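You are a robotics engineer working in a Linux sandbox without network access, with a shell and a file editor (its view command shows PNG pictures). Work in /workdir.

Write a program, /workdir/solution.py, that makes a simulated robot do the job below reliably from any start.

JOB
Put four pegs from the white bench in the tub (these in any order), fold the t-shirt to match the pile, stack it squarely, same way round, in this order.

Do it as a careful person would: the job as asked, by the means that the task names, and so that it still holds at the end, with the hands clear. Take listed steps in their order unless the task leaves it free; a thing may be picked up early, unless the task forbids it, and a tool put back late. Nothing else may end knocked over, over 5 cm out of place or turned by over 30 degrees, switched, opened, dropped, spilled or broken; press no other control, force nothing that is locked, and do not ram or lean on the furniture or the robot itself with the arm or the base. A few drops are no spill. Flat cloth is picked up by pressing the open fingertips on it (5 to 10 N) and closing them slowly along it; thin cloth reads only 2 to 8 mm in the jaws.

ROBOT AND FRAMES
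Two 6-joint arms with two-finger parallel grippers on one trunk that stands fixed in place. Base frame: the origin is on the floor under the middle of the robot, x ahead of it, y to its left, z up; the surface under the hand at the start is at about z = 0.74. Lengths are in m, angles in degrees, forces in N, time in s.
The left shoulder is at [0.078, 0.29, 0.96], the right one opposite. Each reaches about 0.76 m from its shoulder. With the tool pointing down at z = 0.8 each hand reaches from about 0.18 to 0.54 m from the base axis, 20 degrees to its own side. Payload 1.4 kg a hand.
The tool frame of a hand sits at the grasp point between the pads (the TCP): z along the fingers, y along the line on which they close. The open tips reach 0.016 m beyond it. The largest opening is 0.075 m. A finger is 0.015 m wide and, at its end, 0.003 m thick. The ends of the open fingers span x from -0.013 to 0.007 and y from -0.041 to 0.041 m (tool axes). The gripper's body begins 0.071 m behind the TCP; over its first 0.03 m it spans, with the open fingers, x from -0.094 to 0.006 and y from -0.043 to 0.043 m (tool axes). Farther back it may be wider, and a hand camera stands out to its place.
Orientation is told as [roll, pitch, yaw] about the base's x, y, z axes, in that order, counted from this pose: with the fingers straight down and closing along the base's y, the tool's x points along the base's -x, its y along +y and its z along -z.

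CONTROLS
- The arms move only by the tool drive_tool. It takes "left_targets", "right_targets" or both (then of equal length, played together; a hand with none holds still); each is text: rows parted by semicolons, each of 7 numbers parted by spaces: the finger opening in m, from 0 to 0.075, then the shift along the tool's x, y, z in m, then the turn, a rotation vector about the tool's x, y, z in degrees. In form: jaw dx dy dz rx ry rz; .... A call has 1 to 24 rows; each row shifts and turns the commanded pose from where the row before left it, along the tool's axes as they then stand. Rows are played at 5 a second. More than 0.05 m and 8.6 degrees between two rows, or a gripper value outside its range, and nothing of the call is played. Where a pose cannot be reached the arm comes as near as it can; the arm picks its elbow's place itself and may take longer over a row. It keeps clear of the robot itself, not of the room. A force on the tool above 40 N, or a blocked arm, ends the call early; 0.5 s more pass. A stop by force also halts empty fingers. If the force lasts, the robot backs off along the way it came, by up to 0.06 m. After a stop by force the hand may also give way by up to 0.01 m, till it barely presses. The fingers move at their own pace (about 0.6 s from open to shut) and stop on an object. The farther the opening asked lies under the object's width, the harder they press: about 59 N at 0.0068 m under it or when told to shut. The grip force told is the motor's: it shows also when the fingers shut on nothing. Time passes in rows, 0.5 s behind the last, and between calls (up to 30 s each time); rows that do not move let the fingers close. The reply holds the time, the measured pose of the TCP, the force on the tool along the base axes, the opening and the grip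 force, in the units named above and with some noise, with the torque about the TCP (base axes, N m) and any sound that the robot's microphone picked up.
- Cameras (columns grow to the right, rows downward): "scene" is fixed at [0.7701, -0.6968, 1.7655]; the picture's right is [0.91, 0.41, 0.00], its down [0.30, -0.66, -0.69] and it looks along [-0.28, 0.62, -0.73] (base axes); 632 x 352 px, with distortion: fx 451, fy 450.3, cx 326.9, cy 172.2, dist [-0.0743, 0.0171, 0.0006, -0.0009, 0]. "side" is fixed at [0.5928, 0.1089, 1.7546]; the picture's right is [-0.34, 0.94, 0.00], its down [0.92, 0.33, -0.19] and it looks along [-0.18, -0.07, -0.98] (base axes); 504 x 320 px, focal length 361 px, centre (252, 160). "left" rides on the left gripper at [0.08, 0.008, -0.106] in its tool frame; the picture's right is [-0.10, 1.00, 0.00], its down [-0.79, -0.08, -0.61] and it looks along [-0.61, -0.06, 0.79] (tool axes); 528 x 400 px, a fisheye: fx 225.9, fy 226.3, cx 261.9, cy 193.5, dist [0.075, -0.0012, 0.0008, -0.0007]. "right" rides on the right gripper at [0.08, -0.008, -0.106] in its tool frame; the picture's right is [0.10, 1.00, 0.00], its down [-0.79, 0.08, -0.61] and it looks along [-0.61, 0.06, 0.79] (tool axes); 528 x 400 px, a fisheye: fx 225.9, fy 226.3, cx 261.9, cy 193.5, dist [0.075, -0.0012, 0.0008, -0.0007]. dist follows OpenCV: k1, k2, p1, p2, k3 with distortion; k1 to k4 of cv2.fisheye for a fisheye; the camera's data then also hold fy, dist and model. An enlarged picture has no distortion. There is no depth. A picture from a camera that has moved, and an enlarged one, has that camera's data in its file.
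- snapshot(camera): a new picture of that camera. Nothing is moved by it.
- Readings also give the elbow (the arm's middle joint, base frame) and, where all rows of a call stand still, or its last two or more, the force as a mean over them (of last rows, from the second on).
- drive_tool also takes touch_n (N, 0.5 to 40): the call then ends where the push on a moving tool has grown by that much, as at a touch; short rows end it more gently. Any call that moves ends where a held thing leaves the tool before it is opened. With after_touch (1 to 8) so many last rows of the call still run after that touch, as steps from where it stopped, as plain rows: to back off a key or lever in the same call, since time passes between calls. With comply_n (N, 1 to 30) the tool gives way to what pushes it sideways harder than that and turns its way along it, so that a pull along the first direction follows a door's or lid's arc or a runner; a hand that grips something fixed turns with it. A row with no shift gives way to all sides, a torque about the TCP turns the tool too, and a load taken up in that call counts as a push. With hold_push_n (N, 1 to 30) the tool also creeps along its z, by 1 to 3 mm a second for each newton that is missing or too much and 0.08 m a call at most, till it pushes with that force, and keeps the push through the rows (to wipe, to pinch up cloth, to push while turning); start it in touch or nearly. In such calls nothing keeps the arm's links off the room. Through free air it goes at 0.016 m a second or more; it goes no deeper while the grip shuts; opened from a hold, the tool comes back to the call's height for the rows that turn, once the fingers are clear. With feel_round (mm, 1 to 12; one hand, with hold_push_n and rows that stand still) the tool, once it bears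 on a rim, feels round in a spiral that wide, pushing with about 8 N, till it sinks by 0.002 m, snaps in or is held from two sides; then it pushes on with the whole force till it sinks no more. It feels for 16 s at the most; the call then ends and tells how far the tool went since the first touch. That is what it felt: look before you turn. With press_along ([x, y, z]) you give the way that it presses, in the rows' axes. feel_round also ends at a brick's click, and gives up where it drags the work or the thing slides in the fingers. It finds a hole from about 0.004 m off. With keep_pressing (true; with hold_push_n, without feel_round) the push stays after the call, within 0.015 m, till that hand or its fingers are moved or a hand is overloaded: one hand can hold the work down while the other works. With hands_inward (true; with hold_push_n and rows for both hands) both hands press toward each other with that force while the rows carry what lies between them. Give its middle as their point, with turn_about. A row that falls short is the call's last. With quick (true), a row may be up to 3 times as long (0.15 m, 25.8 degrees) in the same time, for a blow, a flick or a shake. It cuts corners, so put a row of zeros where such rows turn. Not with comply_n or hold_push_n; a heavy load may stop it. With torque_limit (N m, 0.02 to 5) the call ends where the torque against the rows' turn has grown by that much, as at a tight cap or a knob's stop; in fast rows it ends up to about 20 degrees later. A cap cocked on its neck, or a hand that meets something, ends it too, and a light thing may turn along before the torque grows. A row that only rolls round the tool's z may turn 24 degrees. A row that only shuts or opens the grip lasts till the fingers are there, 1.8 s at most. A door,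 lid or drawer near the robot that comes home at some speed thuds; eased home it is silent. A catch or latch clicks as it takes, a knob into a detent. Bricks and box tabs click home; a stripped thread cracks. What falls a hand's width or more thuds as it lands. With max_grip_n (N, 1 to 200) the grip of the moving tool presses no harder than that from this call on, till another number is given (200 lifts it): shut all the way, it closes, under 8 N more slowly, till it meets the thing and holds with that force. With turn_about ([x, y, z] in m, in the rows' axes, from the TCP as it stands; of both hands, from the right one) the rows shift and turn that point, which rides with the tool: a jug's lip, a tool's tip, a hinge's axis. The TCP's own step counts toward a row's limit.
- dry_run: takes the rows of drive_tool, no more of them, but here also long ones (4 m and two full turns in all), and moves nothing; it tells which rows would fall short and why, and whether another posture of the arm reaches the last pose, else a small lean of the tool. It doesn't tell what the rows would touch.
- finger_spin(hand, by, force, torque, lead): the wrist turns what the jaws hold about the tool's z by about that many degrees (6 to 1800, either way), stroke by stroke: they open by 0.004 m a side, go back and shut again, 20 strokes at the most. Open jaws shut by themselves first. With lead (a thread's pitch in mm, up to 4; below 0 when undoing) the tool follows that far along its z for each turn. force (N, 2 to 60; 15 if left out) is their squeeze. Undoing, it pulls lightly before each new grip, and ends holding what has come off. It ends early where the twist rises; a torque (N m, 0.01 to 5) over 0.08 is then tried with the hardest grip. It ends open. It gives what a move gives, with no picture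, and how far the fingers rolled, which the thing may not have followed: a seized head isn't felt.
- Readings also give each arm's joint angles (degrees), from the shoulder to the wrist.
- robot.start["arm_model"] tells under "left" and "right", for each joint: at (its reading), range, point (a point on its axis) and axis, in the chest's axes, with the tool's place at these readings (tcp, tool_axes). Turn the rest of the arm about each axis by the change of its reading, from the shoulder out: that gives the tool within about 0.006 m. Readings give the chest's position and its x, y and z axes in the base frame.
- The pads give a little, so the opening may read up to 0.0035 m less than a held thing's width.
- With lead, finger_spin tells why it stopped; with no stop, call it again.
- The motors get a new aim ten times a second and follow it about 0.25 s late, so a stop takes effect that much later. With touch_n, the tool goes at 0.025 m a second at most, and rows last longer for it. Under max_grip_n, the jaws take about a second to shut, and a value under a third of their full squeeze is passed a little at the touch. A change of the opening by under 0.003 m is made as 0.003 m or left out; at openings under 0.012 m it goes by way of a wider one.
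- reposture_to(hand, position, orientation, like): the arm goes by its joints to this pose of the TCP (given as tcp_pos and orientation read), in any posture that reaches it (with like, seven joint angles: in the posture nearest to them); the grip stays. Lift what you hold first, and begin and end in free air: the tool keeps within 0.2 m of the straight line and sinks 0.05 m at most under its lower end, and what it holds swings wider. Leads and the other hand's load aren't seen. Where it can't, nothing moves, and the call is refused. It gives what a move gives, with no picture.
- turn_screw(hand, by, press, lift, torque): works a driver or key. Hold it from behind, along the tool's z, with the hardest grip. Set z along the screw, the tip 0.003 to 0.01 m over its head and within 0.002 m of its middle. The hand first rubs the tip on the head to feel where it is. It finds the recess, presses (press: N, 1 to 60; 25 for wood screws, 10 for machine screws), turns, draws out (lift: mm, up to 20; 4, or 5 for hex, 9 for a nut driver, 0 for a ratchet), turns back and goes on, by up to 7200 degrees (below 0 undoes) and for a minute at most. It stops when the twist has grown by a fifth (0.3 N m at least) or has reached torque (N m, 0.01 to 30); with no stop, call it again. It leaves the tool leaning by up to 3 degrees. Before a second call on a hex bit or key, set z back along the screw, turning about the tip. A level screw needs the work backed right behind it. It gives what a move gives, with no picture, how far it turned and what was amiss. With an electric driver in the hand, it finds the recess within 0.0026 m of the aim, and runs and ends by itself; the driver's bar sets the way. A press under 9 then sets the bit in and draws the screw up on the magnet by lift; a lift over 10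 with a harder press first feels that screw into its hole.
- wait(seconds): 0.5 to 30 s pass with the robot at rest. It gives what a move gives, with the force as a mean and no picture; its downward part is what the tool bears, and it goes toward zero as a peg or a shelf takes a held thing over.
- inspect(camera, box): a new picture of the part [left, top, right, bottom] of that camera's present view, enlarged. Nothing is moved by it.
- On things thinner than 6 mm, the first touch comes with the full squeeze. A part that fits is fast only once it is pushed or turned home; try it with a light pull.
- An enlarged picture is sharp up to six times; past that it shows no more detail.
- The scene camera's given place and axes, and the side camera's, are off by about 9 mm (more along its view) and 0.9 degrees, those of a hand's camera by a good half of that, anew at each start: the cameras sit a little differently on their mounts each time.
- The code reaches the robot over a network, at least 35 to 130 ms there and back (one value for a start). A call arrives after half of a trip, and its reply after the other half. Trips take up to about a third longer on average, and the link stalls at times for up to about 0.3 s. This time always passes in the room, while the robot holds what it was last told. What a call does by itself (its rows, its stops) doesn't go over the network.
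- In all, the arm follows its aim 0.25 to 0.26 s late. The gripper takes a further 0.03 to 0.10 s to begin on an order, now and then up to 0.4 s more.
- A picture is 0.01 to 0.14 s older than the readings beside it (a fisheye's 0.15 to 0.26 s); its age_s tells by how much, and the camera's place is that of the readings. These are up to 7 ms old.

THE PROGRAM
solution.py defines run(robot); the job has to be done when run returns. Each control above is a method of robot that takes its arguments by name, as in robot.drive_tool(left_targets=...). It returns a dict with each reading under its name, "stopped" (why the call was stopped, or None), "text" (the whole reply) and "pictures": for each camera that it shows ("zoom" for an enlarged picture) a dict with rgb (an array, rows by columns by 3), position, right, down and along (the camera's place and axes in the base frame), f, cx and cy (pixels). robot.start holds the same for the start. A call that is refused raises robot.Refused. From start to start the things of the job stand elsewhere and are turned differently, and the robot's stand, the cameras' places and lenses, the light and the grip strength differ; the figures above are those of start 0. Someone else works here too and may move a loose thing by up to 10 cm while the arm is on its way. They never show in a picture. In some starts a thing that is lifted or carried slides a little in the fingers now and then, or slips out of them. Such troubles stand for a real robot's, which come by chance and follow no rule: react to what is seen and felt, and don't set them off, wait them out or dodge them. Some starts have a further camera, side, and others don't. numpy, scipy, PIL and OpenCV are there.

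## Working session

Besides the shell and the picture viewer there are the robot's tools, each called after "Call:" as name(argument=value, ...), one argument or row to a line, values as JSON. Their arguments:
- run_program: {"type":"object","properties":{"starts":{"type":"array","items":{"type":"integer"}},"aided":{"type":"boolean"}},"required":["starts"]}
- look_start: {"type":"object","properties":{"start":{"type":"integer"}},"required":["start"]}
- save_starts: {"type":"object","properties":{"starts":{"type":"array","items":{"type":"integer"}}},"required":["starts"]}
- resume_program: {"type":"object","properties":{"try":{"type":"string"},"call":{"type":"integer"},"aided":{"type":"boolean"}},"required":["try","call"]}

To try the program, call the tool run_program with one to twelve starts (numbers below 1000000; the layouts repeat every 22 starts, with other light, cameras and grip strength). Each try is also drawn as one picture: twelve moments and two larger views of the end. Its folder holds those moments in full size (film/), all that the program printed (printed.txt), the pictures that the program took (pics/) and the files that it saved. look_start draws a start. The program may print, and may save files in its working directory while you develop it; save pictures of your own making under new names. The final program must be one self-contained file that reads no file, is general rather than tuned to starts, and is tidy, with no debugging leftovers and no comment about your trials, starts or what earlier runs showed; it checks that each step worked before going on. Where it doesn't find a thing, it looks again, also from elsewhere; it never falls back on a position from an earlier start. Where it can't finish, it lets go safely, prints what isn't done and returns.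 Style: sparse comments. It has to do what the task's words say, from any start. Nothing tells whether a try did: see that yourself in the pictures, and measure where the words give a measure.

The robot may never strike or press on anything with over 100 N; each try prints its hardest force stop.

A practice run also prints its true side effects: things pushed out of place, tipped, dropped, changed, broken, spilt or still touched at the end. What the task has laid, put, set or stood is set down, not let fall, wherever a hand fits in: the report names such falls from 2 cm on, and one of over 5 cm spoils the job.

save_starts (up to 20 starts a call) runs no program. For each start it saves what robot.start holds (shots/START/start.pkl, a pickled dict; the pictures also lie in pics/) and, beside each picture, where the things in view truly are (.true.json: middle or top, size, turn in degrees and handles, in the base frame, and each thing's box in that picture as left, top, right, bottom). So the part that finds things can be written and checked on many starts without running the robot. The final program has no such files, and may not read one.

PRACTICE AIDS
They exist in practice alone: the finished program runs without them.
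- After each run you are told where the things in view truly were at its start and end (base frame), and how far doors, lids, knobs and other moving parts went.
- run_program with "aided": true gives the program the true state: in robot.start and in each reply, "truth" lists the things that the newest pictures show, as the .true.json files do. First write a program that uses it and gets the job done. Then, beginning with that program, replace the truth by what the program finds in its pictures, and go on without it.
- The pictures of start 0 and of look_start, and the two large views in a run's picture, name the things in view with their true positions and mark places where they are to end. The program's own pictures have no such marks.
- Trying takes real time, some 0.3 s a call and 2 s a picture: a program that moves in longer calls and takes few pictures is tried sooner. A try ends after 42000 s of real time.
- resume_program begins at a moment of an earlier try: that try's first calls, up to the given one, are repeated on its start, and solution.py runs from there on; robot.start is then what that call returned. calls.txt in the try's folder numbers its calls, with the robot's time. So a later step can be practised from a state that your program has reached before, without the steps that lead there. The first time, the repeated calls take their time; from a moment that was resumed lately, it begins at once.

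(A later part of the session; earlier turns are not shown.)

View /workdir/v/a.png

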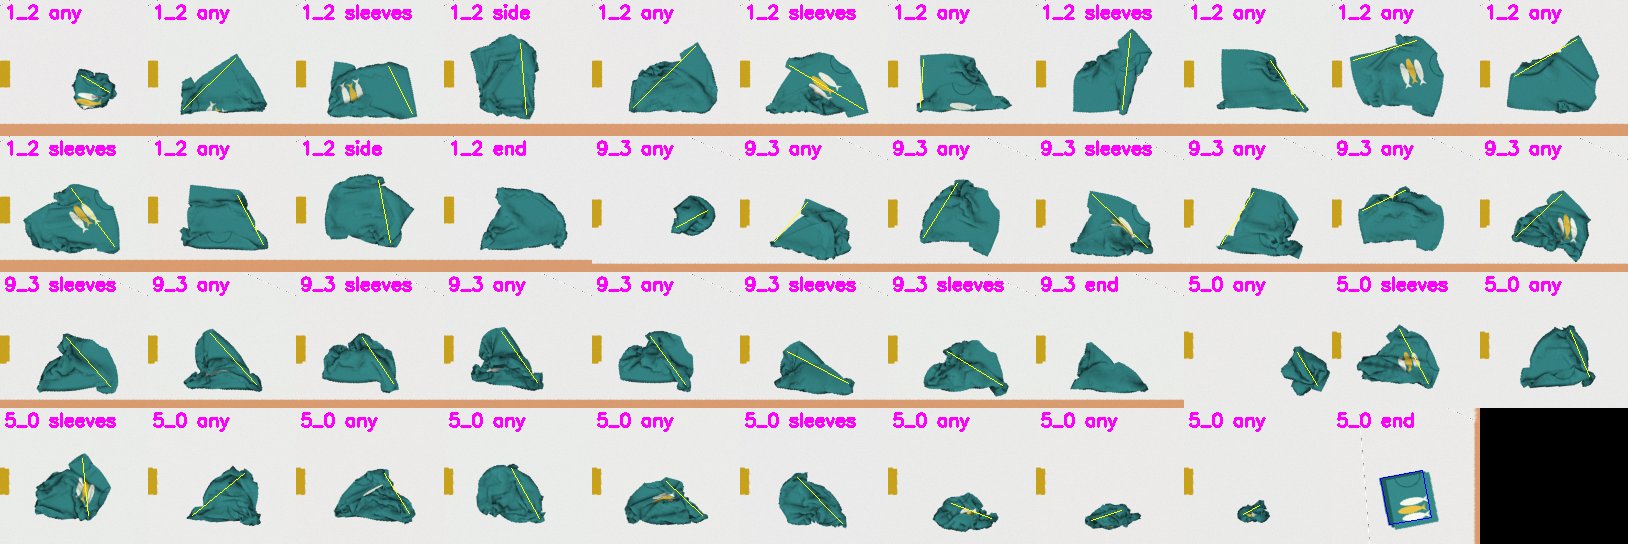

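```bash
cd /workdir; ls; wc -l src/*.py; cat sv.py
```

```text
__pycache__
build.sh
dev.py
exp
fake.py
faketest.py
mkres.py
mkwhich.py
mont.py
old
pc.py
pics
runs
rv.py
shots
show.py
sim
solution.py
sq.py
src
start0
sv.py
tmp
v
   183 src/a_kin.py
    58 src/b_cam.py
   365 src/c_body.py
   326 src/d_see.py
   193 src/e_bench.py
   191 src/f_pegs.py
   117 src/g_shape.py
   106 src/h_hold.py
   204 src/i_shirt.py
   173 src/j_stack.py
    75 src/k_job.py
  1991 total
# sv.py <dirs>: overhead views of the stacking
exec(open('/workdir/show.py').read().split("if __name__")[0])
K=dict(cols=4,res=.0008,only=None);K.update({a.split('=')[0]:eval(a.split('=')[1]) for a in sys.argv[1:] if '=' in a});ims=[];L=[];n=int(.36/K['res'])-1
for d in [a for a in sys.argv[1:] if '=' not in a]:
    for s in steps(d):
        if s['label'] not in(K['only'] or('tow','lies')): continue
        views=[(s['sights'][-1],s['pile'][0],.795)] if s['label']=='lies' else [(s['sights'][-2],s['pile'][0],.771),(s['sights'][-1],s['lines'][-2].mean(0),.752)] if len(s['sights'])>5 else []
        for v,c,z in views: ims.append(top(dict(s,sights=[v]),(c[0]-.18,c[0]+.18,c[1]-.18,c[1]+.18),K['res'],z,v.name)[:n,:n]);L.append(d.split('start')[-1]+' '+s['label'])
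mont(ims,K['cols'],'/workdir/v/a.png',L)
```

```bash
cd /workdir; cat src/i_shirt.py
```

```text
# ---------------------------------------------------------------- spreading and folding

HANG = np.array([0.47, 1.23])
WIDEST = 0.54
WIPE = 0.03
HEM_SWIVEL = -8.0
# Where a side fold is held: so far along the hem from its corner, and along the shoulder from the neck.
CREASE_GRIPS = np.array([0.047, 0.074])
# With one side folded in: how far the other hem corner, neck point and sleeve tip lie from the crease, and the leeway.
FROM_CREASE = np.array([[0.268, 0.158, 0.36], [0.026, 0.023, 0.032]])
FOLDED_WIDTH = 0.208


class Shirt:
    """Takes the shirt from loose, through one side and both sides folded in, to a packet."""

    def __init__(self, bench):
        self.bench, self.body = bench, bench.body
        self.stage, self.heaped, self.held = "loose", True, None
        self.grips, self.prints = CREASE_GRIPS, [0]
        self.misses = self.creases = 0
        self.dice = np.random.default_rng(0)

    def work(self):
        """One step, chosen by how the shirt lies after the last one."""
        shape, stage = Shape(self.bench.grid, self.bench.shirt), self.stage
        self.stage, self.heaped = "loose", bool(shape.area < 0.045)
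        self.prints.append(self.print_area())
        try:
            if stage == "one side" and (found := self.one_side_in(shape)):
                self.fold_far_side(shape, *found)
            elif stage == "strip" and (found := self.strip(shape)):
                self.fold_in_half(shape, found)
            else:
                self.spread(shape)
            self.misses = 0
        except Miss:
            self.misses = (self.misses + 1) % 5
            self.stage = stage if self.misses < 3 else "loose"
            self.prints.pop()
            raise

    def lane(self, creased):
        """The y on which the shirt is laid out, between the pile and the tub."""
        return np.clip(self.bench.pile.world(corners_of(PILE_HALF))[:, 1].max() + 0.3, V.get("lane", -0.04) * creased, 0.05)

    def print_area(self):
        grid = Grid((0.2, -0.4), (0.85, 0.4), 0.005)
        white, ochre = (footprint(self.bench.sights, colour, grid, [BENCH + 0.008]) for colour in ("white", "ochre"))
        inner = self.bench.grid.sample(morph(self.bench.shirt, cv2.MORPH_ERODE, 5), grid.xy) > 0.5
        return ((white + ochre > 0.5) & inner).sum() * grid.step ** 2

    def just_held(self, pair):
        return self.held is not None and norm(pair[:, None] - self.held).min(1).max() < 0.075

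    def inset(self):
        """How far inside the edge the cloth is pinched; deeper after each miss, and on a heap."""
        return INSET + 0.008 * min(self.misses + self.heaped, 2)

    def choices(self, shape):
        """Kinds of hold with the pinches for the left and the right hand, the most telling first."""
        inset, patient = self.inset(), self.misses < 3
        for side in shape.sides():
            if side.sense < 0 and not self.just_held(side.hem[:1]) and self.creases < 8 and patient:
                pair = [point_on(line, grip) for line, grip in zip(side[1:], self.grips)]
                yield "crease", [Pinch(a - inset * unit(a - b), heading(a - b)) for a, b in (pair, pair[::-1])]
        pairs = [("hem", pair) for pair in shape.hems() if not self.just_held(pair) and patient]
        if not pairs and self.held is not None and 0.26 < norm(self.held[0] - self.held[1]) < 0.38 and shape.shoulders_away():
            corner = shape.corner_near(self.held[1])
            for inward, reach in ((0, 0.675), (0.02, 0.665), (0.04, 0.655), (0.06, 0.635)):
                hem = min(shape.points, key=lambda point: norm(point - corner - [0, inward]))
                shoulder = min(shape.points[norm(shape.points - self.body.arm["right"].base) < reach],
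                               key=lambda point: norm(Frame(corner, HEM_SWIVEL).local(point) - [0.44, 0.07]))
                yield "side", [shape.pinch(hem, inset), shape.pinch(shoulder, inset)]
        pairs += [("sleeves", pair) for _, pair in sorted(shape.sleeves(), key=lambda sleeve: sleeve[0])
                  if not self.just_held(pair) and patient and not self.heaped]
        doubt = 0.03 * (1 + self.misses)
        edges = sorted(shape.edges(), key=lambda edge: 0.25 * self.just_held(edge[1]) - self.dice.normal(edge[0], doubt))
        for kind, pair in pairs + [("any", pair) for _, pair in edges[:12]]:
            for order in sorted((1, -1), key=lambda order: abs(swivel(pair[::order]))):
                yield kind, [shape.pinch(corner, inset) for corner in pair[::order]]

    def spread(self, shape):
        """Takes the shirt at two places, lets it hang from them and lays it out.

        Held on the line of a side fold, that side hangs down double and lands folded over the shirt."""
        for kind, pinches in self.choices(shape):
            points, outward = (np.array(column) for column in zip(*pinches))
            if abs(swivel(points)) > 125 or not self.bench.is_free(np.vstack([points, points + INSET * way(outward)])):
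                continue
            span = min(norm(points[0] - points[1]) + 0.004, WIDEST)
            place = np.array([HANG[0], self.lane(kind == "crease")])
            height, taut = (1.17, max(span, 0.415)) if kind == "crease" else (HANG[1], span)
            course = [at(points, BENCH + 0.1), abreast((points.mean(0) + place) / 2, 1.02, span, swivel(points) / 2),
                      abreast(place, height, taut)]
            hold = Hold(self.body, pinches, course, jaw=PINCH_JAW + self.inset() - INSET)
            log("choice", kind, points.tolist(), hold.plan and hold.plan.cost)  #DEV
            if hold.plan:
                draw(points, kind, self.bench)  #DEV
                hold.pinch([TWO_LAYERS if kind == "crease" and self.misses < 2 else ONE_LAYER, ONE_LAYER])
                self.held, self.creases = None, (self.creases + 1) * (kind == "crease")
                hold.lift().take(hold.plan, 0, speed=0.25).take(hold.plan, 1, 2, speed=0.4).play()
                span = self.stretch(hold, place, height, taut)
                held("hang")  #DEV
                self.stage = "one side" if kind == "crease" else "loose"
                return self.lay_out(hold, span, place[1], kind == "crease")
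        return self.fetch(shape)

    def fetch(self, shape):
        """Brings a shirt that both hands cannot reach at once to the middle of the bench."""
        for hand in sorted(HANDS, key=lambda h: norm(shape.cells.mean(0) - self.body.arm[h].base)):
            goal = np.array([0.45, -0.1 * SIGN[hand]])
            for point in sorted(shape.points[::5], key=lambda point: norm(point - goal) + self.dice.normal(0, 0.02)):
                pinch = shape.pinch(point, self.inset())
                course = leaving([at([pinch.point], BENCH + 0.2), at([goal], BENCH + 0.15), at([goal], BENCH + 0.03)])
                if self.bench.is_free([point]) and (hold := Hold(self.body, [pinch], course, [hand], jaw=0.06)).plan:
                    draw([pinch.point, goal], "fetch", self.bench)  #DEV
                    hold.pinch()
                    self.held = None
                    return hold.release(hold.lift().take(hold.plan, 0, -3, speed=0.3), hold.plan)
        raise Failure("the shirt is out of reach")

    def stretch(self, hold, place, height, span):
        """Parts the hands until they lag behind, which shows that the cloth is taut; tells that span."""
        while True:
            reached = norm(np.subtract(*hold.tips()))
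            log("stretch", span, reached)  #DEV
            if span - reached > 0.016 or span >= WIDEST or not hold.gripping():
                return reached - V.get("ease", 0.3) * max(span - reached, 0)
            span += np.interp(span - reached, [0.004, 0.012], [0.06, 0.03])
            Move(self.body).take(hold.onward([abreast(place, height, span)]), 0).play()

    def lay_out(self, hold, span, lane, creased):
        """Lets the shirt hang still at arm's length, and lays it down while drawing back."""
        height, slope, turned = 1.15, (0.25, 0.18), 0
        if span < 0.42 and not creased:
            height, slope, turned = (1.22, (0.11, 0.035), HEM_SWIVEL) if span < 0.36 else (1.26, (0.09, 0.04), 0)
        farthest = outstretched(self.body, abreast([0, lane], 0, span, turned)[:, 1], height)
        frame = Frame((0, lane), turned)
        frame = Frame((frame.local(farthest)[:, 0].min() / frame.axes[0, 0], lane), turned)
        end = max(self.bench.near(lane + np.array([-0.23, 0.23])).max() + 0.04, V.get("near", 0.325) if creased else 0.305) - span / 2 * frame.axes[0, 1]
        end = (end - frame.origin[0]) / frame.axes[0, 0]
        course = [abreast(frame.world([x, 0]), z, span, turned)
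                  for x, z in ((0, height), (-slope[0], height - slope[1]), (end + 0.06, BENCH + 0.07), (end, BENCH + 0.02))]
        plan = hold.onward(leaving(course, V.get("wipe", WIPE) * creased * unit(course[-1] - course[-1][::-1])[:, :2]))
        self.held = course[-1][:, :2]
        move = Move(self.body).take(plan, 0, speed=0.45).pause(V.get("pause", 3))
        hold.release(move.take(plan, 1, 2, speed=V.get("speed", 0.4)).take(plan, 3, speed=0.2), plan)

    def one_side_in(self, shape):
        """A frame along the crease, and the open side, if the shirt lies face down with the other side neatly in."""
        side = next((side for side in shape.sides() if side.sense < 0), None)
        if not side:
            return None
        marks = np.array([side.hem[0], side.shoulder[0], side.shoulder[-1]])
        frame = Frame(marks[0], heading(marks[0] - marks[1]) + 13)
        edge = frame.local(shape.points)
        edge = edge[(edge[:, 1] > 0.18) & (abs(edge[:, 0] + 0.215) < 0.17)]
        if len(edge) < 20 or abs(frame.yaw - 90) > 30:
            return None
        slope, offset = np.polyfit(*edge.T, 1)
        frame = Frame(frame.world([0, offset]), frame.yaw + heading([1, slope]))
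        (along, across), marks = frame.local(shape.cells).T, frame.local(marks)
        off, band = -marks[:, 1] - FROM_CREASE[0], along[abs(across + 0.045) < 0.02]
        self.grips = np.clip(self.grips + np.clip(off[:2], -0.015, 0.015) * [0.3, -0.4], CREASE_GRIPS - 0.01, CREASE_GRIPS + 0.01)
        square = abs([band.max(), band.min()] - marks[:2, 0]).max() < 0.027 and np.ptp(band) > 0.435
        face_down = self.prints[-1] < min(0.0006, self.prints[-2] / 2)
        log("one side", off, [band.max(), band.min()] - marks[:2, 0], np.ptp(band), self.prints[-2:])  #DEV
        return (frame, side) if face_down and square and (abs(off) < FROM_CREASE[1]).all() else None

    def fold_far_side(self, shape, frame, side):
        pinches = [shape.pinch(shape.corner_near(place), self.inset()) for place in (side.hem[0], side.shoulder[-1])]
        grips = frame.local([pinch.point for pinch in pinches])
        crease = np.maximum(-FOLDED_WIDTH, frame.local([side.hem[0], side.shoulder[0]])[:, 1] + [0.052, -0.06])
        ends = np.c_[grips[:, 0], 2 * crease - grips[:, 1] - V.get("allow", [0.01, 0.04])]
        first, last = at(frame.world(grips), BENCH + 0.005), at(frame.world(ends), BENCH + np.array([0.022, 0.028]))
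        draw(frame.world([[0, 0], [-.46, 0], [-.46, crease[1]], [0, crease[0]]]))  #DEV
        self.fold("strip", pinches, arc(first, last, 0.35 * norm(last - first)), jaw=PINCH_JAW + self.inset() - INSET)

    def fold(self, stage, pinches, course, **manner):
        draw([pinch.point for pinch in pinches], "fold", self.bench)  #DEV
        course = np.array(leaving(course, V.get("wipe", WIPE) * unit((course[-1] - course[0])[:, :2])))
        hold = easiest(Hold(self.body, pinches[::order], course[:, ::order], **manner)
                       for order in (1, -1) if abs(swivel(course[0, ::order])) < 125)
        hold.pinch()
        self.stage = stage
        hold.release(hold.lift().take(hold.plan, 0, -3, speed=0.24), hold.plan)

    def strip(self, shape):
        box = squared(shape, 90)
        log("strip", box.frame.origin, box.frame.yaw, box.half, box.excess, box.fill)  #DEV
        return box if (abs(box.half - [0.222, PILE_HALF[1]]) < [0.03, 0.028]).all() and box.excess < 0.04 else None

    def fold_in_half(self, shape, strip):
        """Lays the shoulders over onto the hem."""
        frame, inset = strip.frame, self.inset() + V.get("deeper", 0.008)
        along, across = frame.local(shape.cells).T
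        sides = np.percentile(across[abs(along + strip.half[0] - 0.05) < 0.015], [99, 1]) + [-0.02, 0.02]
        points = np.array([shape.edge_on(Frame(frame.world([0, side]), frame.yaw + 180)) for side in sides]) + inset * frame.axes[0]
        ends = np.c_[V.get("half", 0.005) - frame.local(points)[:, 0], 1.06 * sides - 0.06 * sides.mean()]
        draw(frame.world(corners_of(strip.half)))  #DEV
        self.fold("packet", [Pinch(point, frame.yaw + 180 + splay) for point, splay in zip(points, V.get("splay", 25) * np.array([-1, 1]))],
                  arc(at(points, BENCH + 0.005), at(frame.world(ends), BENCH + 0.032), [0.125, 0.125]),
                  firm=SQUARE, jaw=PINCH_JAW + inset - INSET)
```

```bash
cd /workdir; cat src/j_stack.py src/k_job.py
```

```text
# ---------------------------------------------------------------- stacking

TOWING = (0.1, 0.008, 0.008)
TOW_INSET = 0.035
TOW_STRETCH = 0.012
TOW_LAG = 4.5
PACKET_HEIGHT = 0.022


def drawbar(grip):
    """How far behind the gripped spot the point lies about which a dragged packet turns."""
    return norm(grip) + PILE_HALF @ PILE_HALF / 3 / norm(grip)


def trailed(packet, grip, place):
    """Where a packet gets to when the gripped spot is drawn straight to a place."""
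    pull = place - packet.world(grip)
    askew = np.tan(np.radians(packet.yaw + heading(grip) - heading(pull)) / 2) * np.exp(-norm(pull) / drawbar(grip))
    yaw = heading(pull) + 2 * np.degrees(np.arctan(askew)) - heading(grip)
    return Frame(Frame(place, yaw).world(-grip), yaw)


def towpath(packet, pile, grip, handles):
    """Places for the gripped spot, and how far the packet has turned at each; it follows like a trailer."""
    headings = way(np.array([packet.yaw, pile.yaw]) + heading(grip) + [0, TOW_LAG])
    first, last = np.array([packet.world(grip), pile.world(grip + TOW_STRETCH * unit(grip))]) - drawbar(grip) * headings
    lead, trail = norm(last - first) * np.array(handles)[:, None] * headings
    knots, share = [first, first + lead, last - trail, last], np.linspace(0, 1, 200)[:, None]
    axle = sum(weight * share ** k * (1 - share) ** (3 - k) * knots[k] for k, weight in enumerate((1, 3, 3, 1)))
    ahead = unit(np.gradient(axle, axis=0, edge_order=2))
    track = axle + drawbar(grip) * ahead
    done = np.r_[0, np.cumsum(norm(np.diff(track, axis=0)))]
    marks = np.searchsorted(done, np.linspace(0, done[-1] - 1e-6, 15))
    return track[marks], wrap(heading(ahead[marks]) - heading(ahead[0]))


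def misalignment(packet, pile):
    """How far the packet's edges are from the pile's, where they are farthest."""
    return abs(pile.local(packet.world(corners_of(PILE_HALF))) - corners_of(PILE_HALF)).max()


class Stack:
    """Tows the packet by a corner of its fold up onto the pile; it never hangs, so it stays folded."""

    def __init__(self, shirt):
        self.shirt, self.bench, self.body = shirt, shirt.bench, shirt.body
        self.packet = self.emblem = self.corners = None
        self.misses = self.pulls = self.refolds = 0
        self.done = False

    def work(self):
        """Looks at the packet and draws it on, until it lies squarely on the pile."""
        if not self.pulls and not self.size_up():
            return self.start_over()
        if self.pulls:
            overhang = self.locate()
            off = misalignment(self.packet, self.bench.pile)
            self.done = max(off, overhang - 0.006) < min(0.011 + 0.002 * (self.pulls + self.misses), 0.022)
            if self.done:
                return None
            if self.pulls + self.misses > 7 or overhang > off + 0.025:
                return self.take_off()
        return self.pull()

    def start_over(self):
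        log("start over")  #DEV
        self.shirt.stage, self.bench.pile_covered = "loose", False
        self.misses, self.pulls, self.refolds = 0, 0, self.refolds + 1

    def from_above(self, xy, z):
        """The cloth round a place and the prints on it, as the right hand sees them from straight above."""
        sight, grid = self.bench.look_down("right", at(xy, z)), Grid(xy - 0.3, xy + 0.3, 0.002)
        self.bench.sights.append(sight)  #DEV
        blobs = grid.blobs(morph(footprint([sight], "garment", grid, [z - 0.01]) > 0.5, cv2.MORPH_OPEN, 2), 0.015)
        if not blobs:
            raise Failure("there is no cloth where it was seen before")
        cloth = min(blobs, key=lambda blob: norm(grid.xy[blob].mean(0) - xy))
        prints = [Frame(sight.ground(sight.project(at(mark.frame.origin, MARK_HEIGHT["print"])), z), mark.frame.yaw)
                  for mark in sight.marks(["print"])]
        return Shape(grid, filled(cloth, convex=True)), prints

    def size_up(self):
        """Measures the pile and the packet; tells whether the packet is neat, face up and of the pile's size."""
        bench = self.bench
        box = squared(self.from_above(bench.pile.origin, PILE_TOP)[0], bench.pile.yaw)
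        log("pile", bench.pile.origin, bench.pile.yaw, box.frame.origin, box.frame.yaw, box.half)  #DEV
        if abs(box.half - PILE_HALF).max() < 0.015:
            bench.pile = box.frame
        guess = squared(Shape(bench.grid, bench.shirt), 90).frame
        shape, prints = self.from_above(guess.origin, BENCH + PACKET_HEIGHT)
        box = squared(shape, guess.yaw)
        prints = [Frame(box.frame.local(mark.origin), mark.yaw - box.frame.yaw) for mark in prints]
        self.emblem = next((mark for mark in prints if (abs(mark.origin - [-0.06, 0]) < 0.055).all()), None)
        self.packet = box.frame
        self.corners = [box.frame.local(shape.corner_near(corner)) for corner in box.frame.world(corners_of(box.half)[[2, 1]])]
        log("packet", box.frame.origin, box.frame.yaw, box.half, box.excess, box.fill, [(m.origin, wrap(m.yaw - 90, 180)) for m in prints], self.corners)  #DEV
        draw(box.frame.world(corners_of(box.half)), "packet", self.bench)  #DEV
        flaws = [*abs(box.half - PILE_HALF) / 0.0125, box.excess / 0.018, (1 - box.fill) / 0.07]
        return bool(self.emblem) and max(flaws) < V.get("lax", 1) + 0.2 * self.refolds

    def locate(self):
        """Finds the packet by its print, near where it should be; tells how far any cloth overhangs the pile."""
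        pile = self.bench.pile
        floor = np.interp(norm(self.packet.origin - pile.origin), [0.1, 0.22], [PILE_TOP, BENCH])
        shape, prints = self.from_above(pile.origin if floor == PILE_TOP else self.packet.origin, floor + PACKET_HEIGHT)
        mark = min(prints, key=lambda mark: norm(self.packet.local(mark.origin) - self.emblem.origin), default=None)
        if mark:
            yaw = self.packet.yaw + wrap(mark.yaw - self.emblem.yaw - self.packet.yaw, 180)
            self.packet = Frame(Frame(mark.origin, yaw).world(-self.emblem.origin), yaw)
        log("lies", len(prints), pile.local(self.packet.origin), wrap(self.packet.yaw - pile.yaw), misalignment(self.packet, pile), pile.local(shape.points).min(0), pile.local(shape.points).max(0))  #DEV
        draw(self.packet.world(corners_of(PILE_HALF)), "lies", self.bench)  #DEV
        return (abs(pile.local(shape.points)) - PILE_HALF).max() if mark else np.inf

    def grip(self, corner):
        return corner - (TOW_INSET + 0.006 * min(self.misses, 2)) * unit(np.sign(corner))

    def floor(self, place):
        return BENCH if distance_to(place, self.bench.pile, PILE_HALF) > 0.005 else PILE_TOP + 0.003

    def tows(self):
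        """Ways to bring the packet onto the pile from afar, the most gently curved first."""
        grip = self.grip(self.corners[0])
        if norm(self.packet.origin - self.bench.pile.origin) > 0.11:
            for handles in ((0.25, 0.2), (0.15, 0.15), (0.1, 0.1), (0.05, 0.06)):
                yield grip, *towpath(self.packet, self.bench.pile, grip, handles)

    def tugs(self):
        """Straight pulls at either corner that square the packet up, the better one first."""
        pile, packet, options = self.bench.pile, self.packet, []
        for grip in map(self.grip, self.corners):
            places = pile.world(grip + Grid((-0.03, -0.03), (0.031, 0.031), 0.003).xy.reshape(-1, 2))
            ends = [(trailed(packet, grip, place), place) for place in places if (packet.local(place) - grip) @ unit(grip) > -0.006]
            end, place = min(ends, key=lambda end: misalignment(end[0], pile), default=(packet, None))
            if misalignment(end, pile) < misalignment(packet, pile) - 0.003:
                options.append((misalignment(end, pile), grip, np.linspace(packet.world(grip), place, 3),
                                np.linspace(0, wrap(end.yaw - packet.yaw), 3)))
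        log("tugs", [(o[0], o[1], self.packet.local(o[2][-1]) - o[1]) for o in options])  #DEV
        return [option[1:] for option in sorted(options, key=lambda option: option[0])]

    def pull(self):
        pile = self.bench.pile
        self.misses += 1
        for grip, track, turns in [*self.tows(), *self.tugs()]:
            pinch = Pinch(track[0], self.packet.yaw + heading(np.sign(grip)))
            heights = np.interp(distance_to(track[:-1], pile, PILE_HALF), [0.05, 0.12], [PILE_TOP + 0.025, BENCH + 0.018])
            course = leaving(at(track, np.r_[heights, PILE_TOP + 0.015])[:, None], 0.015 * way(pinch.outward + turns[-1]))
            hold = Hold(self.body, [pinch], course, ["right"], np.r_[turns, turns[-1], turns[-1]], LEVEL, TOWING,
                        self.floor(track[0]), PINCH_JAW + TOW_INSET - INSET)
            log("tow", hold.plan and hold.plan.cost, grip, pile.local(track[[0, -1]]).tolist(), turns[-1])  #DEV
            if hold.plan:
                draw(self.packet.world(corners_of(PILE_HALF))); draw(np.array(course)[:, 0], "tow", self.bench)  #DEV
                hold.pinch(TWO_LAYERS)
                self.misses, self.pulls, self.bench.pile_covered = 0, self.pulls + 1, True
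                arrived = hold.lift().take(hold.plan, 0, -3, speed=0.18 if len(track) > 3 else 0.06).attempt()
                reached = np.argmin(norm(track - hold.tips()[0, :2]))
                yaw = self.packet.yaw + turns[reached]
                self.packet = Frame(Frame(track[reached], yaw).world(-grip), yaw)
                if not arrived:
                    raise Failure("the pull at the folded shirt was cut short")
                return hold.release(Move(self.body), hold.plan)
        raise Failure("the right hand cannot draw the shirt squarely onto the pile")

    def take_off(self):
        """Lifts a shirt that has come undone off the pile, to be folded again."""
        grip = self.packet.world(self.grip(self.corners[1]) * (0.8 - 0.3 * (self.misses % 3)))
        self.misses += 1
        course = leaving([at([grip], BENCH + 0.3), at([(0.45, -0.05)], BENCH + 0.25), at([(0.42, 0.1)], BENCH + 0.03)])
        hold = easiest(Hold(self.body, [Pinch(grip, self.body.arm["right"].bearing(grip) + spin)], course, ["right"],
                            floor=self.floor(grip), jaw=0.06) for spin in (70, 90, 110))
        draw([grip], "take off", self.bench)  #DEV
        hold.pinch()
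        self.start_over()
        hold.release(hold.lift().take(hold.plan, 0, -3, speed=0.25), hold.plan)
# ---------------------------------------------------------------- the job

PEGS = 4


class Job:
    """Chooses each step by what the last look at the bench shows, so that a step that failed is made up for."""

    def __init__(self, robot):
        self.body = Body(robot)
        self.bench = Bench(self.body)
        self.pegs, self.shirt = Pegs(self.bench), Shirt(self.bench)
        self.stack = Stack(self.shirt)
        self.tries, self.trouble = Counter(), "it did not come out right"

    def work(self):
        """The steps that are due, in their order, each with how often it may be taken."""
        bench, pegs, shirt = self.bench, self.pegs, self.shirt
        if not bench.eyes.errors:
            yield bench.get_bearings, 2
        if not (bench.tub and bench.pile) or bench.shirt is None and not bench.pile_covered:
            yield bench.search, 4
        if bench.tub and (pegs.stored < PEGS or not self.tries[shirt.work]):
            if bench.find_pegs():
                yield pegs.store_one, 18
            elif pegs.stored < PEGS:
                yield bench.search, 1
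        if bench.pile and (bench.shirt is not None or bench.pile_covered) and not self.stack.done:
            if bench.tub and pegs.tub_in_the_way():
                yield pegs.set_tub_aside, 5
            if not in_time(self): return  #DEV
            yield (self.stack.work, 24) if shirt.stage == "packet" else (shirt.work, 48)

    def tidying(self):
        if not self.pegs.tub_is_home():
            yield (self.pegs.return_tub, 6) if self.bench.tub else (self.bench.search, 5)

    def attempt(self, step):
        try:
            step()
        except Exception as trouble:
            log("FAIL", trouble if isinstance(trouble, Failure) else traceback.format_exc())  #DEV
            self.trouble = trouble
            with contextlib.suppress(Failure):
                self.body.let_go()

    def carry_out(self, steps):
        while step := next((step for step, limit in steps() if self.tries[step] < limit), None):
            self.tries[step] += 1
            log("STEP", step.__qualname__, self.shirt.stage); checkpoint(self)  #DEV
            self.attempt(step)
            if step != self.bench.search:
                self.attempt(self.bench.survey)

    def undone(self):
        if self.bench.pegs or self.pegs.stored < PEGS:
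            yield "only %d pegs are known to be in the tub" % min(self.pegs.stored, PEGS - len(self.bench.pegs))
        if self.shirt.stage != "packet":
            yield "the t-shirt is not folded"
        if not self.stack.done:
            yield "the t-shirt does not lie squarely on the pile"
        if not self.pegs.tub_is_home():
            yield "the tub is not back in its place"


def run(robot):
    robot = Spy(robot)  #DEV
    job = Job(robot)
    prepare(job)  #DEV
    job.carry_out(job.work)
    job.carry_out(job.tidying)
    job.body.park()
    undone = "; ".join(job.undone())
    finish(job, undone)  #DEV
    print("Not done: %s. Last trouble: %s." % (undone, job.trouble) if undone else "The job is done.")
```

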